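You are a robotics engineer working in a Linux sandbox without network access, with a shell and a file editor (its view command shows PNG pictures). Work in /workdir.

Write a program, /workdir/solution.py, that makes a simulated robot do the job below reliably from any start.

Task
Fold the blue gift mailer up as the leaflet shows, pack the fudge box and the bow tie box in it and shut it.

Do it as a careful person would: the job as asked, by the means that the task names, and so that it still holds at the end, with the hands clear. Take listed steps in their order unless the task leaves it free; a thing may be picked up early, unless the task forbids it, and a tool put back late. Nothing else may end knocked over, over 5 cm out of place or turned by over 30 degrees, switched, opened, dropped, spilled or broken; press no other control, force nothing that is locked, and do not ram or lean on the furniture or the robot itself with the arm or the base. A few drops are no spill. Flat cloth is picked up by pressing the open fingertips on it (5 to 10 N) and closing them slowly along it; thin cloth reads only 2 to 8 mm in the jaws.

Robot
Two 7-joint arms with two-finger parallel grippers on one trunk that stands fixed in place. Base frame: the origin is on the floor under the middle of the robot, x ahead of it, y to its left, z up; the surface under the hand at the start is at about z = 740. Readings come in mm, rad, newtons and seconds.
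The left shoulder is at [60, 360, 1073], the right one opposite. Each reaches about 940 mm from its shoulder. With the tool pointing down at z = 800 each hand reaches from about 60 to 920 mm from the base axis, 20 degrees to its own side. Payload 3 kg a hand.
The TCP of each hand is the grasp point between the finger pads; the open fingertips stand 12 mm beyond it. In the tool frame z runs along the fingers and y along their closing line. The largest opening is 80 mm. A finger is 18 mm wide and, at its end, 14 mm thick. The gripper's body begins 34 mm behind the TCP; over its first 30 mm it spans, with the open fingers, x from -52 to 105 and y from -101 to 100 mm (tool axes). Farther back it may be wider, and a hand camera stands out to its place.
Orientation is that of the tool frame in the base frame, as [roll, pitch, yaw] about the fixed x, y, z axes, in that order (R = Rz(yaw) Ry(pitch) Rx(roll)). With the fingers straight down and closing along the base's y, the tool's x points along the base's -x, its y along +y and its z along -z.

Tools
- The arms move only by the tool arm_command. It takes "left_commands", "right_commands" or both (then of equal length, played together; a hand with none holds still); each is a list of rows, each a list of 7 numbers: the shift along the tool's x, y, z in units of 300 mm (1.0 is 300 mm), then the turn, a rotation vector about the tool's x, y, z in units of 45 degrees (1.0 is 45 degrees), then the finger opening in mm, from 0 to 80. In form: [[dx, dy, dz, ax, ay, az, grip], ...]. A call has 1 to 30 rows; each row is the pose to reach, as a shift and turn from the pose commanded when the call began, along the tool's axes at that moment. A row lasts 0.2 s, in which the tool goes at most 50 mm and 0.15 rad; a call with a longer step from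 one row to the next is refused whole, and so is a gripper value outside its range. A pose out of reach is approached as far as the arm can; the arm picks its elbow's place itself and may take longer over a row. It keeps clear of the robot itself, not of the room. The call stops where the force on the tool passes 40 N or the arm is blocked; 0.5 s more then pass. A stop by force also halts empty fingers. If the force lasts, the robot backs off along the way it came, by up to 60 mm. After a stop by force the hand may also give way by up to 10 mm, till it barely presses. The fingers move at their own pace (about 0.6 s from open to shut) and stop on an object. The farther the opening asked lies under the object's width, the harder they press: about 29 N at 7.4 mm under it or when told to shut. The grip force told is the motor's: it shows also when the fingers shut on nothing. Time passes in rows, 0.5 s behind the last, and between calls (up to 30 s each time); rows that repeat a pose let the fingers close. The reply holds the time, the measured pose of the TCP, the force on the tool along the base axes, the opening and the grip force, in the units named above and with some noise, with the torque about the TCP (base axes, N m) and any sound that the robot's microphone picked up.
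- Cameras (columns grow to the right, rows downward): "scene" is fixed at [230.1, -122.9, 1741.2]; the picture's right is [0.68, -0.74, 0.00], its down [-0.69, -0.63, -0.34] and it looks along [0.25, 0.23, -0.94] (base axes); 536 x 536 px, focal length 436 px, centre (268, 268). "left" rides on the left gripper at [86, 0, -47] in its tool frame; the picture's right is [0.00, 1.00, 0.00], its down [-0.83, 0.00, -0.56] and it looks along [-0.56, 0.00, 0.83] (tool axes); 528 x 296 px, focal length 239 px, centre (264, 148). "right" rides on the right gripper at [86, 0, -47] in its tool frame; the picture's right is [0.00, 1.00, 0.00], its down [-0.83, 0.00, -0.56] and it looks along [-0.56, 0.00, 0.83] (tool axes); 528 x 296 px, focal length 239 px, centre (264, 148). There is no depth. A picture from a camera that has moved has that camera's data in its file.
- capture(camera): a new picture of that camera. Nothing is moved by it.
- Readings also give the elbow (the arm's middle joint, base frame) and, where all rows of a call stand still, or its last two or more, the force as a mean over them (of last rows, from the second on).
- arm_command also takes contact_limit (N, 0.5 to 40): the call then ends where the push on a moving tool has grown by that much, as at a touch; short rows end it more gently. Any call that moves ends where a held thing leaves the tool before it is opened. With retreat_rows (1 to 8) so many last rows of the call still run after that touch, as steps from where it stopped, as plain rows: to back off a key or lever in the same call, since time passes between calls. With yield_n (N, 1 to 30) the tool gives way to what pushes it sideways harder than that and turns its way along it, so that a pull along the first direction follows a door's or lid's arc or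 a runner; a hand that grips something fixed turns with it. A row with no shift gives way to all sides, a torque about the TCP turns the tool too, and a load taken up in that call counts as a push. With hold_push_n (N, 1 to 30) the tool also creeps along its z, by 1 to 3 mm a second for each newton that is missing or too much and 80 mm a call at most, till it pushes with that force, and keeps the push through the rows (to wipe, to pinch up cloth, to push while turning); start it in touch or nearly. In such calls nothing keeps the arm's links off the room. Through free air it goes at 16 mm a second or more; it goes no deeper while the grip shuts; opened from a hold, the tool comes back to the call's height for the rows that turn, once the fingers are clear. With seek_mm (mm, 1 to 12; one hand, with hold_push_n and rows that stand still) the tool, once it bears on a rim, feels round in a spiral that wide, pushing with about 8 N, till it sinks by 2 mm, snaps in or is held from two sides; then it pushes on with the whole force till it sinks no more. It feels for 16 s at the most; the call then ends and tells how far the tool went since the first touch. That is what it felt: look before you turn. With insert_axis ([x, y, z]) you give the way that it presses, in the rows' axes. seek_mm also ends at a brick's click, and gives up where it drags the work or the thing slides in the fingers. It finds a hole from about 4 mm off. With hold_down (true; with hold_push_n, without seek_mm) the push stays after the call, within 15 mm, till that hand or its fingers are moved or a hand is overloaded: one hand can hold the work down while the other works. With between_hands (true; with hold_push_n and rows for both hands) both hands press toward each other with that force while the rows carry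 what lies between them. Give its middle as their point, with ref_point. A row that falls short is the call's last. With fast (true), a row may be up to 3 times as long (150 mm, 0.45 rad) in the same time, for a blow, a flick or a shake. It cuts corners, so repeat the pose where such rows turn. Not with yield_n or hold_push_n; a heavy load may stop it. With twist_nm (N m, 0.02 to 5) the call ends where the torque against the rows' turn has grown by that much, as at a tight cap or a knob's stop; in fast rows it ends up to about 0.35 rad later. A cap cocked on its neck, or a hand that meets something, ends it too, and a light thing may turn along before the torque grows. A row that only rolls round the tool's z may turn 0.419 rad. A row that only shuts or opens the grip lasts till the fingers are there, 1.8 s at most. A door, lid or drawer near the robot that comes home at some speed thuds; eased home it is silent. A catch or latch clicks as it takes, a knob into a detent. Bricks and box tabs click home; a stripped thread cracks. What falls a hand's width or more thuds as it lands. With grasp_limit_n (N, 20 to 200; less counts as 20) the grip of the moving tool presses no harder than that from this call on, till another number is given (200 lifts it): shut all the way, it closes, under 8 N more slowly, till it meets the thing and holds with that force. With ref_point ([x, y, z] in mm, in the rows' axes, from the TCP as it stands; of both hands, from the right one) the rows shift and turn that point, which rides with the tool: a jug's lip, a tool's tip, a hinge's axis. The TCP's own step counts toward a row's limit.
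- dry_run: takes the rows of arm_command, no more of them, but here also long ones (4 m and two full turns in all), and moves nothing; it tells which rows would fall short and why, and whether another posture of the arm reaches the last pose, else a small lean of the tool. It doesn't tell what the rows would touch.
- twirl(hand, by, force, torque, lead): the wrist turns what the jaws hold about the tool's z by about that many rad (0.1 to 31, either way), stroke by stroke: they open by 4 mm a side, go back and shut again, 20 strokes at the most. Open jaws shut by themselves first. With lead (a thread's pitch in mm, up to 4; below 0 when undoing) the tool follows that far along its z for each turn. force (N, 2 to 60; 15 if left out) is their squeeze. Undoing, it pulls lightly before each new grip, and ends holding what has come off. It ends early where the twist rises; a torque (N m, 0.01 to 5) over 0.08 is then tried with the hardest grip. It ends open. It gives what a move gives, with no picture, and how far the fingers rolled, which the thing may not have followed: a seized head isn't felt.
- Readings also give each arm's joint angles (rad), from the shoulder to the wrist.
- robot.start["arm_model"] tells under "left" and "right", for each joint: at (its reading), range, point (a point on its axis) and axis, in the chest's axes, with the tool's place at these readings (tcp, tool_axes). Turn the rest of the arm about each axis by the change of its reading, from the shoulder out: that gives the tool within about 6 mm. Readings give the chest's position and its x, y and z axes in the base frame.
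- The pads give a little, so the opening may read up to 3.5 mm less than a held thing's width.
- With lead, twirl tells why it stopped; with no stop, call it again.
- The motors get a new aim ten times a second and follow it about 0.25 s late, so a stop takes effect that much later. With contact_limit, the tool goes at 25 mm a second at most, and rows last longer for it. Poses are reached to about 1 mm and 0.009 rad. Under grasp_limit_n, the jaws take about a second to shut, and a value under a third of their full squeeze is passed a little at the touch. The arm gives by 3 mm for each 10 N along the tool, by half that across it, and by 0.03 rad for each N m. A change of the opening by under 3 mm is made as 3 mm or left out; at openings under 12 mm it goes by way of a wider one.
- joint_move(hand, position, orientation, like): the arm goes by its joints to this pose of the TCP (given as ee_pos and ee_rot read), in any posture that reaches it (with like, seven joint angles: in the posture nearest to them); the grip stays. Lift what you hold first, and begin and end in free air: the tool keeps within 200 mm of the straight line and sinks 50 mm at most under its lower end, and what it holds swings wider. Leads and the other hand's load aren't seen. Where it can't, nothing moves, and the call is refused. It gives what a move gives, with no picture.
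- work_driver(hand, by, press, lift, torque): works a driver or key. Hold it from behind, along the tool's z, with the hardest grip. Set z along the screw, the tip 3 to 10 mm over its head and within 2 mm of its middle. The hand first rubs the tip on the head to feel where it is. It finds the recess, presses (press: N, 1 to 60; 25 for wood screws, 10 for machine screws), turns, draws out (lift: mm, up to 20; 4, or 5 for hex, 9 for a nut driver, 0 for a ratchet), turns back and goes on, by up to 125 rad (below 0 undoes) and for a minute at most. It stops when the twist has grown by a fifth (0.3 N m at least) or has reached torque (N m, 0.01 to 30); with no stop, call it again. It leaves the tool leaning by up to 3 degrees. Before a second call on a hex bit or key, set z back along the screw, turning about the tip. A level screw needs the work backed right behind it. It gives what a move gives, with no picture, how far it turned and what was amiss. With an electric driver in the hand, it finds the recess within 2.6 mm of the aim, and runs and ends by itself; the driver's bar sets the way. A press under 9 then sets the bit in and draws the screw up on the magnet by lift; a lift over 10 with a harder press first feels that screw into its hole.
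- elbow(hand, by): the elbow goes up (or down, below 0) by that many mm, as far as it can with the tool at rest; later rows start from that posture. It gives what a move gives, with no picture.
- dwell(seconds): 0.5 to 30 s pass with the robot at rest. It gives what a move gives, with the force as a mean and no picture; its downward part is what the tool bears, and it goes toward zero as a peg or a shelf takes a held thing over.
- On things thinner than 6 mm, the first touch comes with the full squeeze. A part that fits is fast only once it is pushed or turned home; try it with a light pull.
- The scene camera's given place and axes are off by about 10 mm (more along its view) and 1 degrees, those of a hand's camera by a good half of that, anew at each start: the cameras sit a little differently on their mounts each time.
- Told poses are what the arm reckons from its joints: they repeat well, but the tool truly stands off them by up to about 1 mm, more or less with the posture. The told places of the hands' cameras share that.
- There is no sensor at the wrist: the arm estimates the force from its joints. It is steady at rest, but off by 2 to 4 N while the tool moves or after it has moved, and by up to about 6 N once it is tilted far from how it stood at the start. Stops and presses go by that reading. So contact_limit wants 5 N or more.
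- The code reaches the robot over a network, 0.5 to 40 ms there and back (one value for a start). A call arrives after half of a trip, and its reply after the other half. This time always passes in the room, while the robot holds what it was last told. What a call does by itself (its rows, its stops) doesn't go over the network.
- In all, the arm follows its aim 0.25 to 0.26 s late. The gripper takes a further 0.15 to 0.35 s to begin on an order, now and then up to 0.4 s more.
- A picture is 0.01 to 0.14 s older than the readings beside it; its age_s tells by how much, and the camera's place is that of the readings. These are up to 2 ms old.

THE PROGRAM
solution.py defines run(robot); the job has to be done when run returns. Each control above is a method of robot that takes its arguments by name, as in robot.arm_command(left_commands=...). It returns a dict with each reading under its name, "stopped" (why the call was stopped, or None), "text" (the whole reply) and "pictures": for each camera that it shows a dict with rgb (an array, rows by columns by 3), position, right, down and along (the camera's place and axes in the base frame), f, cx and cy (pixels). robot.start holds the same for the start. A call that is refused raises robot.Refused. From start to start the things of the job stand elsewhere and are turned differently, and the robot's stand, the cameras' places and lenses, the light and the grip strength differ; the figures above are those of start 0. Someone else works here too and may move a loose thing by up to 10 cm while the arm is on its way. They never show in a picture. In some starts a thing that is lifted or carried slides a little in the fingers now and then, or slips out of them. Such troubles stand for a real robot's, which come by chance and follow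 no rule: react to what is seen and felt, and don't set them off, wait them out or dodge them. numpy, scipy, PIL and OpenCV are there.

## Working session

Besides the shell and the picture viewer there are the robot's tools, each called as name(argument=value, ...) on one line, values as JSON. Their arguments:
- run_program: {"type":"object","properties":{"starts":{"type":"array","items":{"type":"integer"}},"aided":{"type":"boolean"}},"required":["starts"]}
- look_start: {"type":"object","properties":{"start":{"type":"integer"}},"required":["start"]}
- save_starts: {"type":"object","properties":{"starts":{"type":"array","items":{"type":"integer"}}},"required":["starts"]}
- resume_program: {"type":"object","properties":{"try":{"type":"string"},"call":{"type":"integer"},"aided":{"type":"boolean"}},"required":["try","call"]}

Start 0 reads:
clock: 0.0
left_ee_pos: [559.7, 204.1, 1043.7]
left_ee_rot: [-3.142, 0.0, -3.14]
left_force: [0.0, 0.0, 0.0]
left_ft_torque: [0.0, 0.0, 0.0]
left_width: 80.1
left_grasp_force: 0.0
left_joint angles: [0.194, -0.042, 0.108, 2.192, 0.005, 0.991, 0.3]
left_elbow: [126.1, 338.2, 1391.9]
right_ee_pos: [602.7, -260.3, 1072.8]
right_ee_rot: [-3.14, -0.002, -3.137]
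right_force: [0.0, 0.0, 0.0]
right_ft_torque: [0.0, 0.0, 0.0]
right_width: 80.1
right_grasp_force: 0.0
right_joint angles: [0.093, 0.012, 0.089, 2.049, -0.002, 1.082, 0.178]
right_elbow: [145.2, -345.0, 1387.9]
chest position: [-0.1, 0.1, 1072.9]
chest axes: [[1.0, 0.0004, 0.0], [-0.0004, 1.0, 0.0], [0.0, 0.0, 1.0]]
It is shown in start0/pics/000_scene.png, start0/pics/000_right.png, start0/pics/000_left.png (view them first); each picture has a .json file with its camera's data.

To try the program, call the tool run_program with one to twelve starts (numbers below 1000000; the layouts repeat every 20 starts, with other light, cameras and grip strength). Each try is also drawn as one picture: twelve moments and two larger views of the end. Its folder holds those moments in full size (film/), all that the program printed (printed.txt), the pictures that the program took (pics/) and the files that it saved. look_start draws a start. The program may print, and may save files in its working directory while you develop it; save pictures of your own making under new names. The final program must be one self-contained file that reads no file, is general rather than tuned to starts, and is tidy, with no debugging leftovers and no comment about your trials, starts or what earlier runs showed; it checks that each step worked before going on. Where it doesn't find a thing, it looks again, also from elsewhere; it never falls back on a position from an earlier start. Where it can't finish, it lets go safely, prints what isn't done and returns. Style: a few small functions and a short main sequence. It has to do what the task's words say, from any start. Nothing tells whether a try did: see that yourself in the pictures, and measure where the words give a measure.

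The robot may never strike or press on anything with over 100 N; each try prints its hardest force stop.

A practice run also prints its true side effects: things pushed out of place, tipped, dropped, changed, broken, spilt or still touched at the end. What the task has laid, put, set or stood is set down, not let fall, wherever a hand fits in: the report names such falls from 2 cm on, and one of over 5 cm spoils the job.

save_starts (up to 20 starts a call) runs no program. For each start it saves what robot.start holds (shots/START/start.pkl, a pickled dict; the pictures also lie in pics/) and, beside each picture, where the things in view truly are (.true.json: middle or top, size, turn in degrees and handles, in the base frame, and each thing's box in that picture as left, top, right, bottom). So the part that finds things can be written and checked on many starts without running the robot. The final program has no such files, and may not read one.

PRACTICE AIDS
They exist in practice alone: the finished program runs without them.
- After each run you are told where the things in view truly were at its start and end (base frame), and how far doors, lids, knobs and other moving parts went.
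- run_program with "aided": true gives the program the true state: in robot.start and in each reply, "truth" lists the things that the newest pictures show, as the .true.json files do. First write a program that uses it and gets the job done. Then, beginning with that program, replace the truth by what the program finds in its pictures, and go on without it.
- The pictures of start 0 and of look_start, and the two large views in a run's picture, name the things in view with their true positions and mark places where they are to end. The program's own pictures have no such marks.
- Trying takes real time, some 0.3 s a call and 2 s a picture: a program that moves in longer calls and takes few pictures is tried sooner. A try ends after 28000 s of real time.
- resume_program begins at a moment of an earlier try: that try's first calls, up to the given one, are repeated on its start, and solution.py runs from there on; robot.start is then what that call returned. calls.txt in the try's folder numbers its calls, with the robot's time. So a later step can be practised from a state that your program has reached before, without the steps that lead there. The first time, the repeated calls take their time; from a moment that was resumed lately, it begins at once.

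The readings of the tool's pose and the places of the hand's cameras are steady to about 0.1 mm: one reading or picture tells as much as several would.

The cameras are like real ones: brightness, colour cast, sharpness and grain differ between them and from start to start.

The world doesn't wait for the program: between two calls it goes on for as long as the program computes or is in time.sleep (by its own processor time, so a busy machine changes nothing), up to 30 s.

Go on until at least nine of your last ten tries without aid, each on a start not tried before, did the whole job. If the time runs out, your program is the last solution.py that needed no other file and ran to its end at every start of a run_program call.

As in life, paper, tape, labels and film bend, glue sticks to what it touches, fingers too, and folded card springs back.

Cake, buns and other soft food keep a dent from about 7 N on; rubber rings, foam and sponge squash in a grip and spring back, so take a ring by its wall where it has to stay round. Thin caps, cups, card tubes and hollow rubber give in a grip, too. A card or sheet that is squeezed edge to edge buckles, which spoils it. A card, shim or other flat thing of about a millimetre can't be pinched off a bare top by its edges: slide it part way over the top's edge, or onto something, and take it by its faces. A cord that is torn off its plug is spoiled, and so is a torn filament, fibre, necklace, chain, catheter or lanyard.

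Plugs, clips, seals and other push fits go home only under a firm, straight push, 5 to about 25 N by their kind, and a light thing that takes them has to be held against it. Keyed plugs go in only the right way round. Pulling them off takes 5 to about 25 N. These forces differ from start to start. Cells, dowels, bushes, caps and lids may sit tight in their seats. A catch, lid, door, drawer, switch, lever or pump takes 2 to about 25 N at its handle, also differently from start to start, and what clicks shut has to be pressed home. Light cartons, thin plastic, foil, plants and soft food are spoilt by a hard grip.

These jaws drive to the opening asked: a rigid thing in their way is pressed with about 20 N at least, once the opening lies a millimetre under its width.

```bash
cd /workdir; ls -laR . | head -50; cat start0/pics/*.json; nproc; free -g
```

```text
.:
total 16
drwxr-xr-x  4 agent agent 4096 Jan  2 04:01 .
drwxr-xr-x 22 root  root  4096 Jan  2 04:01 ..
drwxr-xr-x  2 agent agent 4096 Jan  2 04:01 pics
drwxr-xr-x  3 agent agent 4096 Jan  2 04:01 start0

./pics:
total 8
drwxr-xr-x 2 agent agent 4096 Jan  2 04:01 .
drwxr-xr-x 4 agent agent 4096 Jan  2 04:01 ..

./start0:
total 12
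drwxr-xr-x 3 agent agent 4096 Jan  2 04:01 .
drwxr-xr-x 4 agent agent 4096 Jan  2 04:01 ..
drwxr-xr-x 2 agent agent 4096 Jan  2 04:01 pics

./start0/pics:
total 988
drwxr-xr-x 2 agent agent   4096 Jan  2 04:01 .
drwxr-xr-x 3 agent agent   4096 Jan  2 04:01 ..
-rw-r--r-- 1 agent agent    194 Jan  1  1970 000_left.json
-rw-r--r-- 1 agent agent 224442 Jan  1  1970 000_left.png
-rw-r--r-- 1 agent agent    194 Jan  1  1970 000_right.json
-rw-r--r-- 1 agent agent 249042 Jan  1  1970 000_right.png
-rw-r--r-- 1 agent agent    196 Jan  1  1970 000_scene.json
-rw-r--r-- 1 agent agent 514077 Jan  1  1970 000_scene.png
{"position": [474.5, 203.7, 1089.5], "right": [-0.0015, 1.0, 0.0025], "down": [0.8276, -0.0002, 0.5612], "along": [0.5612, 0.0029, -0.8276], "f": 239.3, "cx": 264.0, "cy": 148.0, "age_s": 0.038}{"position": [517.0, -260.7, 1120.8], "right": [-0.0049, 1.0, 0.0012], "down": [0.8284, 0.0033, 0.5602], "along": [0.5602, 0.0038, -0.8284], "f": 239.3, "cx": 264.0, "cy": 148.0, "age_s": 0.041}{"position": [230.1, -122.9, 1741.2], "right": [0.6752, -0.7376, 0.0], "down": [-0.6931, -0.6345, -0.3421], "along": [0.2523, 0.231, -0.9397], "f": 435.7, "cx": 268.0, "cy": 268.0, "age_s": 0.039}2
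               total        used        free      shared  buff/cache   available
Mem:               3           0           3           0           0           3
Swap:              0           0           0
```

View /workdir/start0/pics/000_scene.png

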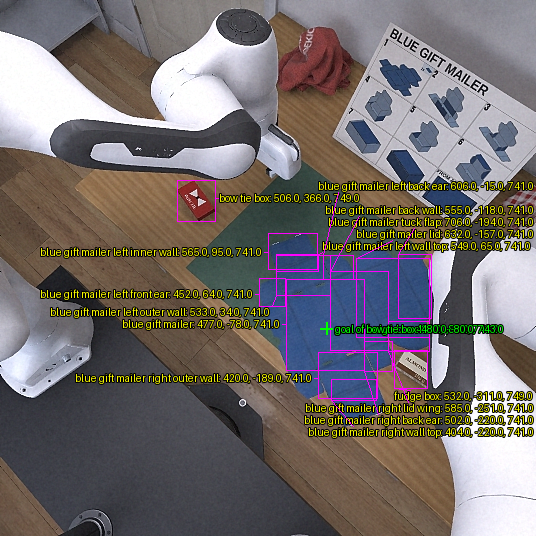

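View /workdir/start0/pics/000_right.png

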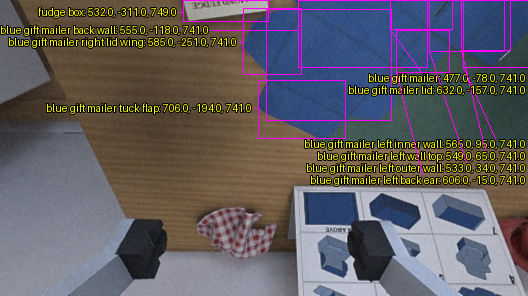

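View /workdir/start0/pics/000_left.png

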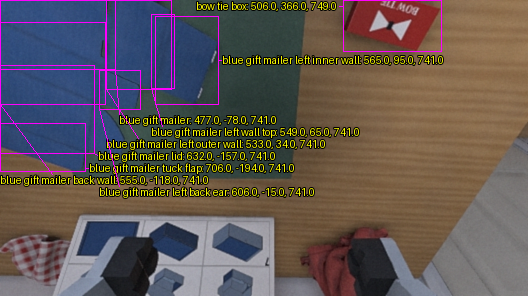

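save_starts(starts=[0,1,2,3,4,5,6,7,8,9,10,11,12,13,14,15,16,17,18,19])

```text
shots/0: start.pkl, pics/000_scene.true.json, pics/000_right.true.json, pics/000_left.true.json
shots/1: start.pkl, pics/000_scene.true.json, pics/000_right.true.json, pics/000_left.true.json
shots/2: start.pkl, pics/000_scene.true.json, pics/000_right.true.json, pics/000_left.true.json
shots/3: start.pkl, pics/000_scene.true.json, pics/000_right.true.json, pics/000_left.true.json
shots/4: start.pkl, pics/000_scene.true.json, pics/000_right.true.json, pics/000_left.true.json
shots/5: start.pkl, pics/000_scene.true.json, pics/000_right.true.json, pics/000_left.true.json
shots/6: start.pkl, pics/000_scene.true.json, pics/000_right.true.json, pics/000_left.true.json
shots/7: start.pkl, pics/000_scene.true.json, pics/000_right.true.json, pics/000_left.true.json
shots/8: start.pkl, pics/000_scene.true.json, pics/000_right.true.json, pics/000_left.true.json
shots/9: start.pkl, pics/000_scene.true.json, pics/000_right.true.json, pics/000_left.true.json
shots/10: start.pkl, pics/000_scene.true.json, pics/000_right.true.json, pics/000_left.true.json
shots/11: start.pkl, pics/000_scene.true.json, pics/000_right.true.json, pics/000_left.true.json
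shots/12: start.pkl, pics/000_scene.true.json, pics/000_right.true.json, pics/000_left.true.json
shots/13: start.pkl, pics/000_scene.true.json, pics/000_right.true.json, pics/000_left.true.json
shots/14: start.pkl, pics/000_scene.true.json, pics/000_right.true.json, pics/000_left.true.json
shots/15: start.pkl, pics/000_scene.true.json, pics/000_right.true.json, pics/000_left.true.json
shots/16: start.pkl, pics/000_scene.true.json, pics/000_right.true.json, pics/000_left.true.json
shots/17: start.pkl, pics/000_scene.true.json, pics/000_right.true.json, pics/000_left.true.json
shots/18: start.pkl, pics/000_scene.true.json, pics/000_right.true.json, pics/000_left.true.json
shots/19: start.pkl, pics/000_scene.true.json, pics/000_right.true.json, pics/000_left.true.json
```

```bash
cd /workdir; ls -R shots/0; cat shots/0/pics/000_scene.true.json; python3 -c "
import pickle
s=pickle.load(open('shots/0/start.pkl','rb'))
for k,v in s.items():
    if k!='pictures': print(k,v)
print({k:list(v.keys()) for k,v in s['pictures'].items()})
"
```

```text
shots/0:
pics
start.pkl

shots/0/pics:
000_left.json
000_left.png
000_left.true.json
000_right.json
000_right.png
000_right.true.json
000_scene.json
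000_scene.png
000_scene.true.json
{"time_s": 0.0, "things": [{"name": "blue gift mailer", "centre": [477.0, -78.0, 741.0], "size": [186.0, 113.0, 3.0], "yaw": -117.0, "tilt": 0, "foot_top_z": [740.0, 743.0], "box": [286, 279, 364, 370]}, {"name": "fudge box", "centre": [532.0, -311.0, 749.0], "size": [110.0, 45.0, 18.0], "yaw": -83.0, "tilt": 0, "foot_top_z": [740.0, 758.0], "box": [394, 350, 427, 388]}, {"name": "blue gift mailer inside", "top": [480.0, -80.0, 743.0], "size": [142.0, 86.0], "yaw": -117.0}, {"name": "bow tie box", "centre": [506.0, 366.0, 749.0], "size": [100.0, 50.0, 18.0], "yaw": -104.0, "tilt": 0, "foot_top_z": [740.0, 758.0], "box": [177, 180, 215, 221]}, {"name": "blue gift mailer left inner wall", "centre": [565.0, 95.0, 741.0], "handles": [[575.0, 116.0, 741.0]], "moves": "turns", "axis": [0.89, -0.45, 0.0], "pivot": [551.0, 68.0, 741.0], "now": 0.0, "shut_open": [90.0, 0.0], "box": [268, 233, 317, 269]}, {"name": "blue gift mailer right lid wing", "centre": [585.0, -251.0, 741.0], "handles": [[585.0, -276.0, 741.0]], "moves": "turns", "axis": [-0.89, 0.45, 0.0], "pivot": [594.0, -229.0, 741.0], "now": 0.0, "shut_open": [90.0, 0.0], "box": [388, 321, 429, 351]}, {"name": "blue gift mailer left wall top", "centre": [549.0, 65.0, 741.0], "moves": "turns", "axis": [0.89, -0.45, 0.0], "pivot": [548.0, 61.0, 741.0], "now": 0.0, "shut_open": [90.0, 0.0], "box": [276, 254, 318, 271]}, {"name": "blue gift mailer left outer wall", "centre": [533.0, 34.0, 741.0], "moves": "turns", "axis": [0.89, -0.45, 0.0], "pivot": [519.0, 5.0, 741.0], "now": -0.0, "shut_open": [90.0, 0.0], "box": [276, 255, 330, 295]}, {"name": "blue gift mailer lid", "centre": [632.0, -157.0, 741.0], "moves": "turns", "axis": [-0.45, -0.89, 0.0], "pivot": [583.0, -132.0, 741.0], "now":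 -0.0, "shut_open": [90.0, 0.0], "box": [356, 258, 429, 337]}, {"name": "blue gift mailer right back ear", "centre": [502.0, -220.0, 741.0], "handles": [[490.0, -235.0, 741.0]], "moves": "turns", "axis": [-0.89, 0.45, 0.0], "pivot": [515.0, -198.0, 741.0], "now": 0.0, "shut_open": [90.0, 0.0], "box": [364, 341, 392, 371]}, {"name": "blue gift mailer left front ear", "centre": [452.0, 64.0, 741.0], "handles": [[464.0, 80.0, 741.0]], "moves": "turns", "axis": [0.89, -0.45, 0.0], "pivot": [438.0, 43.0, 741.0], "now": -0.0, "shut_open": [90.0, 0.0], "box": [259, 278, 285, 306]}, {"name": "blue gift mailer tuck flap", "centre": [706.0, -194.0, 741.0], "handles": [[724.0, -204.0, 741.0]], "moves": "turns", "axis": [-0.45, -0.89, 0.0], "pivot": [681.0, -182.0, 741.0], "now": 0.0, "shut_open": [90.0, 0.0], "box": [398, 254, 431, 318]}, {"name": "blue gift mailer back wall", "centre": [555.0, -118.0, 741.0], "moves": "turns", "axis": [-0.45, -0.89, 0.0], "pivot": [527.0, -103.0, 741.0], "now": -0.0, "shut_open": [90.0, 0.0], "box": [330, 271, 388, 350]}, {"name": "blue gift mailer left back ear", "centre": [606.0, -15.0, 741.0], "handles": [[611.0, 4.0, 741.0]], "moves": "turns", "axis": [0.89, -0.45, 0.0], "pivot": [597.0, -38.0, 741.0], "now": 0.0, "shut_open": [90.0, 0.0], "box": [323, 255, 353, 279]}, {"name": "blue gift mailer right outer wall", "centre": [420.0, -189.0, 741.0], "moves": "turns", "axis": [-0.89, 0.45, 0.0], "pivot": [434.0, -161.0, 741.0], "now": -0.0, "shut_open": [90.0, 0.0], "box": [318, 352, 377, 398]}, {"name": "blue gift mailer right wall top", "centre": [404.0, -220.0, 741.0], "moves": "turns", "axis": [-0.89, 0.45, 0.0], "pivot": [406.0, -217.0, 741.0], "now": 0.0, "shut_open": [90.0, 0.0], "box": [331, 379, 376, 400]}]}stopped None
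text clock: 0.0
left_ee_pos: [559.7, 204.1, 1043.7]
left_ee_rot: [-3.142, 0.0, -3.14]
left_force: [0.0, 0.0, 0.0]
left_ft_torque: [0.0, 0.0, 0.0]
left_width: 80.1
left_grasp_force: 0.0
left_joint angles: [0.194, -0.042, 0.108, 2.192, 0.005, 0.991, 0.3]
left_elbow: [126.1, 338.2, 1391.9]
right_ee_pos: [602.7, -260.3, 1072.8]
right_ee_rot: [-3.14, -0.002, -3.137]
right_force: [0.0, 0.0, 0.0]
right_ft_torque: [0.0, 0.0, 0.0]
right_width: 80.1
right_grasp_force: 0.0
right_joint angles: [0.093, 0.012, 0.089, 2.049, -0.002, 1.082, 0.178]
right_elbow: [145.2, -345.0, 1387.9]
chest position: [-0.1, 0.1, 1072.9]
chest axes: [[1.0, 0.0004, 0.0], [-0.0004, 1.0, 0.0], [0.0, 0.0, 1.0]]
clock 0.0
left_ee_pos [559.7, 204.1, 1043.7]
left_ee_rot [-3.142, 0.0, -3.14]
left_force [0.0, 0.0, 0.0]
left_ft_torque [0.0, 0.0, 0.0]
left_width 80.1
left_grasp_force 0.0
left_joint angles [0.194, -0.042, 0.108, 2.192, 0.005, 0.991, 0.3]
left_elbow [126.1, 338.2, 1391.9]
right_ee_pos [602.7, -260.3, 1072.8]
right_ee_rot [-3.14, -0.002, -3.137]
right_force [0.0, 0.0, 0.0]
right_ft_torque [0.0, 0.0, 0.0]
right_width 80.1
right_grasp_force 0.0
right_joint angles [0.093, 0.012, 0.089, 2.049, -0.002, 1.082, 0.178]
right_elbow [145.2, -345.0, 1387.9]
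chest position [-0.1, 0.1, 1072.9]
chest axes [[1.0, 0.0004, 0.0], [-0.0004, 1.0, 0.0], [0.0, 0.0, 1.0]]
arm_model {'left': {'at': [0.19408, -0.04206, 0.10769, 2.19266, 0.00524, 0.99117, 0.29967], 'range': [[-2.86234, 2.86234], [-1.72788, 1.72788], [-2.86234, 2.86234], [0.10472, 3.03687], [-2.86234, 2.86234], [-0.57596, 3.12414], [-3.64774, 2.07694]], 'point': [[60.0, 360.0, 0.0], [60.0, 360.0, 0.0], [47.0, 362.6, 315.7], [125.7, 338.1, 319.2], [475.7, 229.8, 177.8], [475.7, 229.8, 177.8], [559.8, 204.0, 70.7]], 'axis': [[0.0, 0.0, -1.0], [0.1928, 0.9812, 0.0], [0.0413, -0.0081, -0.9991], [0.297, 0.9549, 0.0045], [-0.7995, 0.2461, 0.548], [0.2943, 0.9557, 0.0001], [0.0003, -0.0002, 1.0]], 'slides': [False, False, False, False, False, False, False], 'tcp': [559.8, 204.0, -29.3], 'tool_axes': [[-1.0, -0.0009, 0.0003], [-0.0009, 1.0, 0.0002], [-0.0003, 0.0002, -1.0]]}, 'right': {'at': [0.0932, 0.01222, 0.08866, 2.04902, -0.00227, 1.08158, 0.17855], 'range': [[-2.86234, 2.86234], [-1.72788, 1.72788], [-2.86234, 2.86234], [0.10472, 3.03687], [-2.86234, 2.86234], [-0.57596, 3.12414], [-3.64774, 2.07694]], 'point': [[60.0, -360.0, 0.0], [60.0, -360.0, 0.0], [63.8, -359.6, 316.0], [145.0, -344.7, 315.0], [516.3, -276.3, 206.9], [516.3, -276.3, 206.9], [602.8, -260.5, 99.8]], 'axis': [[0.0, 0.0, 1.0], [-0.0931, 0.9957, 0.0], [0.0122, 0.0011, 0.9999], [-0.1808, 0.9835, 0.0011], [0.8675, 0.16, -0.471], [-0.1818, 0.9833, -0.0009], [-0.001, -0.0011, -1.0]], 'slides': [False, False, False, False, False, False, False], 'tcp': [602.7, -260.6, -0.2], 'tool_axes': [[-1.0, -0.0043, 0.001], [-0.0043, 1.0, -0.0011], [-0.001, -0.0011, -1.0]]}}
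{'scene': ['position', 'right', 'down', 'along', 'f', 'cx', 'cy', 'age_s', 'rgb'], 'right': ['position', 'right', 'down', 'along', 'f', 'cx', 'cy', 'age_s', 'rgb'], 'left': ['position', 'right', 'down', 'along', 'f', 'cx', 'cy', 'age_s', 'rgb']}
```

```bash
cd /workdir; cat > /workdir/tab.py <<'E'
import json,glob,pickle
for s in range(20):
    T={}
    for c in ['scene','left','right']:
        for t in json.load(open(f'shots/{s}/pics/000_{c}.true.json'))['things']:
            T[t['name']]=t
    st=pickle.load(open(f'shots/{s}/start.pkl','rb'))
    print(s,st['left_ee_pos'],st['right_ee_pos'],st['chest position'], st['pictures']['scene']['position'])
    for n,t in T.items():
        if 'size' in t: print('    ',n,t.get('centre',t.get('top')),t['size'],t['yaw'])
E
python3 tab.py
python3 -c "
from PIL import Image
W=Image.new('RGB',(536*3,536*2))
for k in range(4):
  W=Image.new('RGB',(536*3,536*2))
  for i in range(5):
    W.paste(Image.open(f'shots/{k*5+i}/pics/000_scene.png'),(536*(i%3),536*(i//3)))
  W.save(f'pics/m{k}.png')
"
```

```text
0 [559.7, 204.1, 1043.7] [602.7, -260.3, 1072.8] [-0.1, 0.1, 1072.9] [ 230.1 -122.9 1741.2]
     blue gift mailer [477.0, -78.0, 741.0] [186.0, 113.0, 3.0] -117.0
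     fudge box [532.0, -311.0, 749.0] [110.0, 45.0, 18.0] -83.0
     blue gift mailer inside [480.0, -80.0, 743.0] [142.0, 86.0] -117.0
     bow tie box [506.0, 366.0, 749.0] [100.0, 50.0, 18.0] -104.0
1 [595.0, 245.5, 1022.7] [476.2, -215.5, 1005.0] [0.1, 0.0, 1073.0] [ 316.8 -138.2 1800.6]
     blue gift mailer [513.0, -3.0, 741.0] [186.0, 113.0, 3.0] -106.0
     fudge box [547.0, -395.0, 749.0] [110.0, 45.0, 18.0] 120.0
     blue gift mailer inside [517.0, -4.0, 743.0] [142.0, 86.0] -106.0
     bow tie box [548.0, 296.0, 749.0] [100.0, 50.0, 18.0] 93.0
2 [579.7, 291.6, 1045.8] [472.2, -260.1, 1078.2] [-0.1, 0.1, 1072.8] [ 413.9 -319.3 1781.5]
     blue gift mailer [488.0, 8.0, 741.0] [186.0, 113.0, 3.0] -117.0
     fudge box [451.0, -329.0, 749.0] [110.0, 45.0, 18.0] 45.0
     blue gift mailer inside [491.0, 6.0, 743.0] [142.0, 86.0] -117.0
     bow tie box [455.0, 265.0, 749.0] [100.0, 50.0, 18.0] -144.0
3 [579.8, 151.9, 1011.0] [566.4, -386.3, 1038.9] [0.1, -0.0, 1072.7] [ 165.3 -122.9 1817. ]
     blue gift mailer [424.0, -82.0, 741.0] [186.0, 113.0, 3.0] -76.0
     fudge box [415.0, -450.0, 749.0] [110.0, 45.0, 18.0] 57.0
     blue gift mailer inside [428.0, -81.0, 743.0] [142.0, 86.0] -76.0
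     bow tie box [388.0, 256.0, 749.0] [100.0, 50.0, 18.0] 179.0
4 [626.4, 28.6, 1042.4] [430.7, -385.7, 1009.4] [0.0, 0.1, 1072.8] [ 193.5 -266.6 1753.3]
     blue gift mailer [419.0, -171.0, 741.0] [186.0, 113.0, 3.0] -58.0
     fudge box [389.0, -419.0, 749.0] [110.0, 45.0, 18.0] 160.0
     blue gift mailer inside [422.0, -169.0, 743.0] [142.0, 86.0] -58.0
     bow tie box [418.0, 235.0, 749.0] [100.0, 50.0, 18.0] 73.0
     gift mailer leaflet [879.0, -55.0, 873.0] [420.0, 193.0, 265.0] -94.0
5 [657.1, 149.7, 1074.6] [449.8, -295.4, 1032.0] [-0.1, 0.2, 1072.8] [ 264.  -199.3 1788.9]
     blue gift mailer [440.0, -50.0, 741.0] [186.0, 113.0, 3.0] -79.0
     fudge box [471.0, -379.0, 749.0] [110.0, 45.0, 18.0] 122.0
     blue gift mailer inside [444.0, -50.0, 743.0] [142.0, 86.0] -79.0
     bow tie box [454.0, 330.0, 749.0] [100.0, 50.0, 18.0] -56.0
     gift mailer leaflet [907.0, 16.0, 873.0] [420.0, 193.0, 265.0] -94.0
6 [492.5, 425.9, 1038.9] [479.6, -73.7, 983.5] [0.0, -0.0, 1072.9] [ 275.2  -90.7 1814.7]
     blue gift mailer [523.0, 156.0, 741.0] [186.0, 113.0, 3.0] -112.0
     fudge box [493.0, -289.0, 749.0] [110.0, 45.0, 18.0] -62.0
     blue gift mailer inside [526.0, 154.0, 743.0] [142.0, 86.0] -112.0
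     bow tie box [500.0, 455.0, 749.0] [100.0, 50.0, 18.0] -113.0
7 [521.1, 284.4, 1072.2] [663.6, -196.5, 984.5] [0.1, 0.0, 1073.0] [ 265.3 -104.8 1765.6]
     blue gift mailer [519.0, 3.0, 741.0] [186.0, 113.0, 3.0] -81.0
     fudge box [550.0, -272.0, 749.0] [110.0, 45.0, 18.0] -144.0
     blue gift mailer inside [523.0, 3.0, 743.0] [142.0, 86.0] -81.0
     bow tie box [505.0, 345.0, 749.0] [100.0, 50.0, 18.0] -176.0
8 [563.5, 204.9, 1079.7] [601.3, -314.4, 1037.9] [0.0, -0.2, 1073.1] [ 105.1  -26.5 1737.4]
     blue gift mailer [428.0, -54.0, 741.0] [186.0, 113.0, 3.0] -89.0
     fudge box [421.0, -389.0, 749.0] [110.0, 45.0, 18.0] 80.0
     blue gift mailer inside [432.0, -54.0, 743.0] [142.0, 86.0] -89.0
     bow tie box [427.0, 271.0, 749.0] [100.0, 50.0, 18.0] 61.0
9 [467.4, 233.3, 1043.8] [506.5, -261.7, 1056.3] [0.1, -0.2, 1073.0] [ 542.6   75.1 1777.9]
     blue gift mailer [628.0, -5.0, 741.0] [186.0, 113.0, 3.0] -156.0
     fudge box [601.0, -362.0, 749.0] [110.0, 45.0, 18.0] -154.0
     blue gift mailer inside [629.0, -9.0, 743.0] [142.0, 86.0] -156.0
     bow tie box [634.0, 264.0, 749.0] [100.0, 50.0, 18.0] 26.0
10 [556.8, 320.2, 1038.8] [667.8, -189.3, 1070.4] [-0.0, -0.1, 1073.1] [ 231.4   50.5 1779.5]
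     blue gift mailer [468.0, 47.0, 741.0] [186.0, 113.0, 3.0] -85.0
     fudge box [472.0, -365.0, 749.0] [110.0, 45.0, 18.0] -118.0
     blue gift mailer inside [472.0, 47.0, 743.0] [142.0, 86.0] -85.0
     bow tie box [503.0, 340.0, 749.0] [100.0, 50.0, 18.0] -101.0
     gift mailer leaflet [921.0, -37.0, 873.0] [420.0, 193.0, 265.0] -88.0
11 [641.9, 219.9, 1052.8] [488.5, -262.6, 1002.2] [-0.0, 0.0, 1072.9] [ 186.  -347.4 2110.9]
     blue gift mailer [427.0, -53.0, 741.0] [186.0, 113.0, 3.0] -96.0
     fudge box [455.0, -409.0, 749.0] [110.0, 45.0, 18.0] 88.0
     blue gift mailer inside [431.0, -53.0, 743.0] [142.0, 86.0] -96.0
     bow tie box [430.0, 345.0, 749.0] [100.0, 50.0, 18.0] -179.0
     gift mailer leaflet [854.0, 18.0, 873.0] [420.0, 193.0, 265.0] -85.0
12 [559.9, 244.4, 1066.0] [607.0, -310.0, 1043.6] [0.1, 0.1, 1072.9] [ 245.2  -88.9 1796.8]
     blue gift mailer [453.0, 1.0, 741.0] [186.0, 113.0, 3.0] -92.0
     fudge box [481.0, -343.0, 749.0] [110.0, 45.0, 18.0] 102.0
     blue gift mailer inside [457.0, 1.0, 743.0] [142.0, 86.0] -92.0
     bow tie box [493.0, 328.0, 749.0] [100.0, 50.0, 18.0] 135.0
13 [497.0, 188.6, 986.8] [540.5, -285.2, 1004.7] [0.0, 0.1, 1073.0] [ 268.  -238.8 1737.8]
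     blue gift mailer [464.0, -21.0, 741.0] [186.0, 113.0, 3.0] -126.0
     fudge box [513.0, -327.0, 749.0] [110.0, 45.0, 18.0] 113.0
     blue gift mailer inside [467.0, -23.0, 743.0] [142.0, 86.0] -126.0
     bow tie box [484.0, 348.0, 749.0] [100.0, 50.0, 18.0] -133.0
14 [510.6, 132.3, 1036.9] [540.7, -351.1, 990.7] [0.1, -0.0, 1072.8] [ 145.5 -185.6 1778. ]
     blue gift mailer [426.0, -29.0, 741.0] [186.0, 113.0, 3.0] -110.0
     fudge box [396.0, -361.0, 749.0] [110.0, 45.0, 18.0] -150.0
     blue gift mailer inside [430.0, -31.0, 743.0] [142.0, 86.0] -110.0
     bow tie box [388.0, 252.0, 749.0] [100.0, 50.0, 18.0] -155.0
15 [558.5, 294.1, 978.1] [504.6, -195.6, 980.5] [0.2, 0.2, 1072.9] [ 329.8  159.1 1769.1]
     blue gift mailer [443.0, -29.0, 741.0] [186.0, 113.0, 3.0] -111.0
     fudge box [507.0, -274.0, 749.0] [110.0, 45.0, 18.0] 2.0
     blue gift mailer inside [447.0, -30.0, 743.0] [142.0, 86.0] -111.0
     bow tie box [479.0, 362.0, 749.0] [100.0, 50.0, 18.0] 79.0
16 [433.2, 311.7, 1081.9] [646.9, -144.4, 1045.0] [-0.2, 0.2, 1072.9] [ 416.6    4.3 1814. ]
     blue gift mailer [539.0, 74.0, 741.0] [186.0, 113.0, 3.0] -78.0
     fudge box [486.0, -300.0, 749.0] [110.0, 45.0, 18.0] 15.0
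     blue gift mailer inside [543.0, 75.0, 743.0] [142.0, 86.0] -78.0
     bow tie box [541.0, 413.0, 749.0] [100.0, 50.0, 18.0] 114.0
17 [577.1, 253.9, 1053.4] [598.4, -189.4, 1020.0] [-0.1, -0.2, 1073.1] [ 502.7 -104.1 1789.9]
     blue gift mailer [572.0, -14.0, 741.0] [186.0, 113.0, 3.0] -75.0
     fudge box [664.0, -316.0, 749.0] [110.0, 45.0, 18.0] 167.0
     blue gift mailer inside [576.0, -13.0, 743.0] [142.0, 86.0] -75.0
     bow tie box [611.0, 401.0, 749.0] [100.0, 50.0, 18.0] -5.0
18 [607.6, 259.7, 989.5] [501.5, -231.9, 1051.3] [-0.2, 0.2, 1073.1] [ 173.3  153.1 1783.8]
     blue gift mailer [440.0, -21.0, 741.0] [186.0, 113.0, 3.0] -94.0
     fudge box [455.0, -371.0, 749.0] [110.0, 45.0, 18.0] -1.0
     blue gift mailer inside [444.0, -21.0, 743.0] [142.0, 86.0] -94.0
     bow tie box [396.0, 322.0, 749.0] [100.0, 50.0, 18.0] -176.0
19 [465.9, 288.3, 1005.1] [577.7, -225.7, 1028.5] [0.1, -0.2, 1073.1] [ 326.1 -158.1 1802.5]
     blue gift mailer [457.0, 39.0, 741.0] [186.0, 113.0, 3.0] -105.0
     fudge box [448.0, -346.0, 749.0] [110.0, 45.0, 18.0] 135.0
     blue gift mailer inside [461.0, 38.0, 743.0] [142.0, 86.0] -105.0
     bow tie box [407.0, 399.0, 749.0] [100.0, 50.0, 18.0] 77.0
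```

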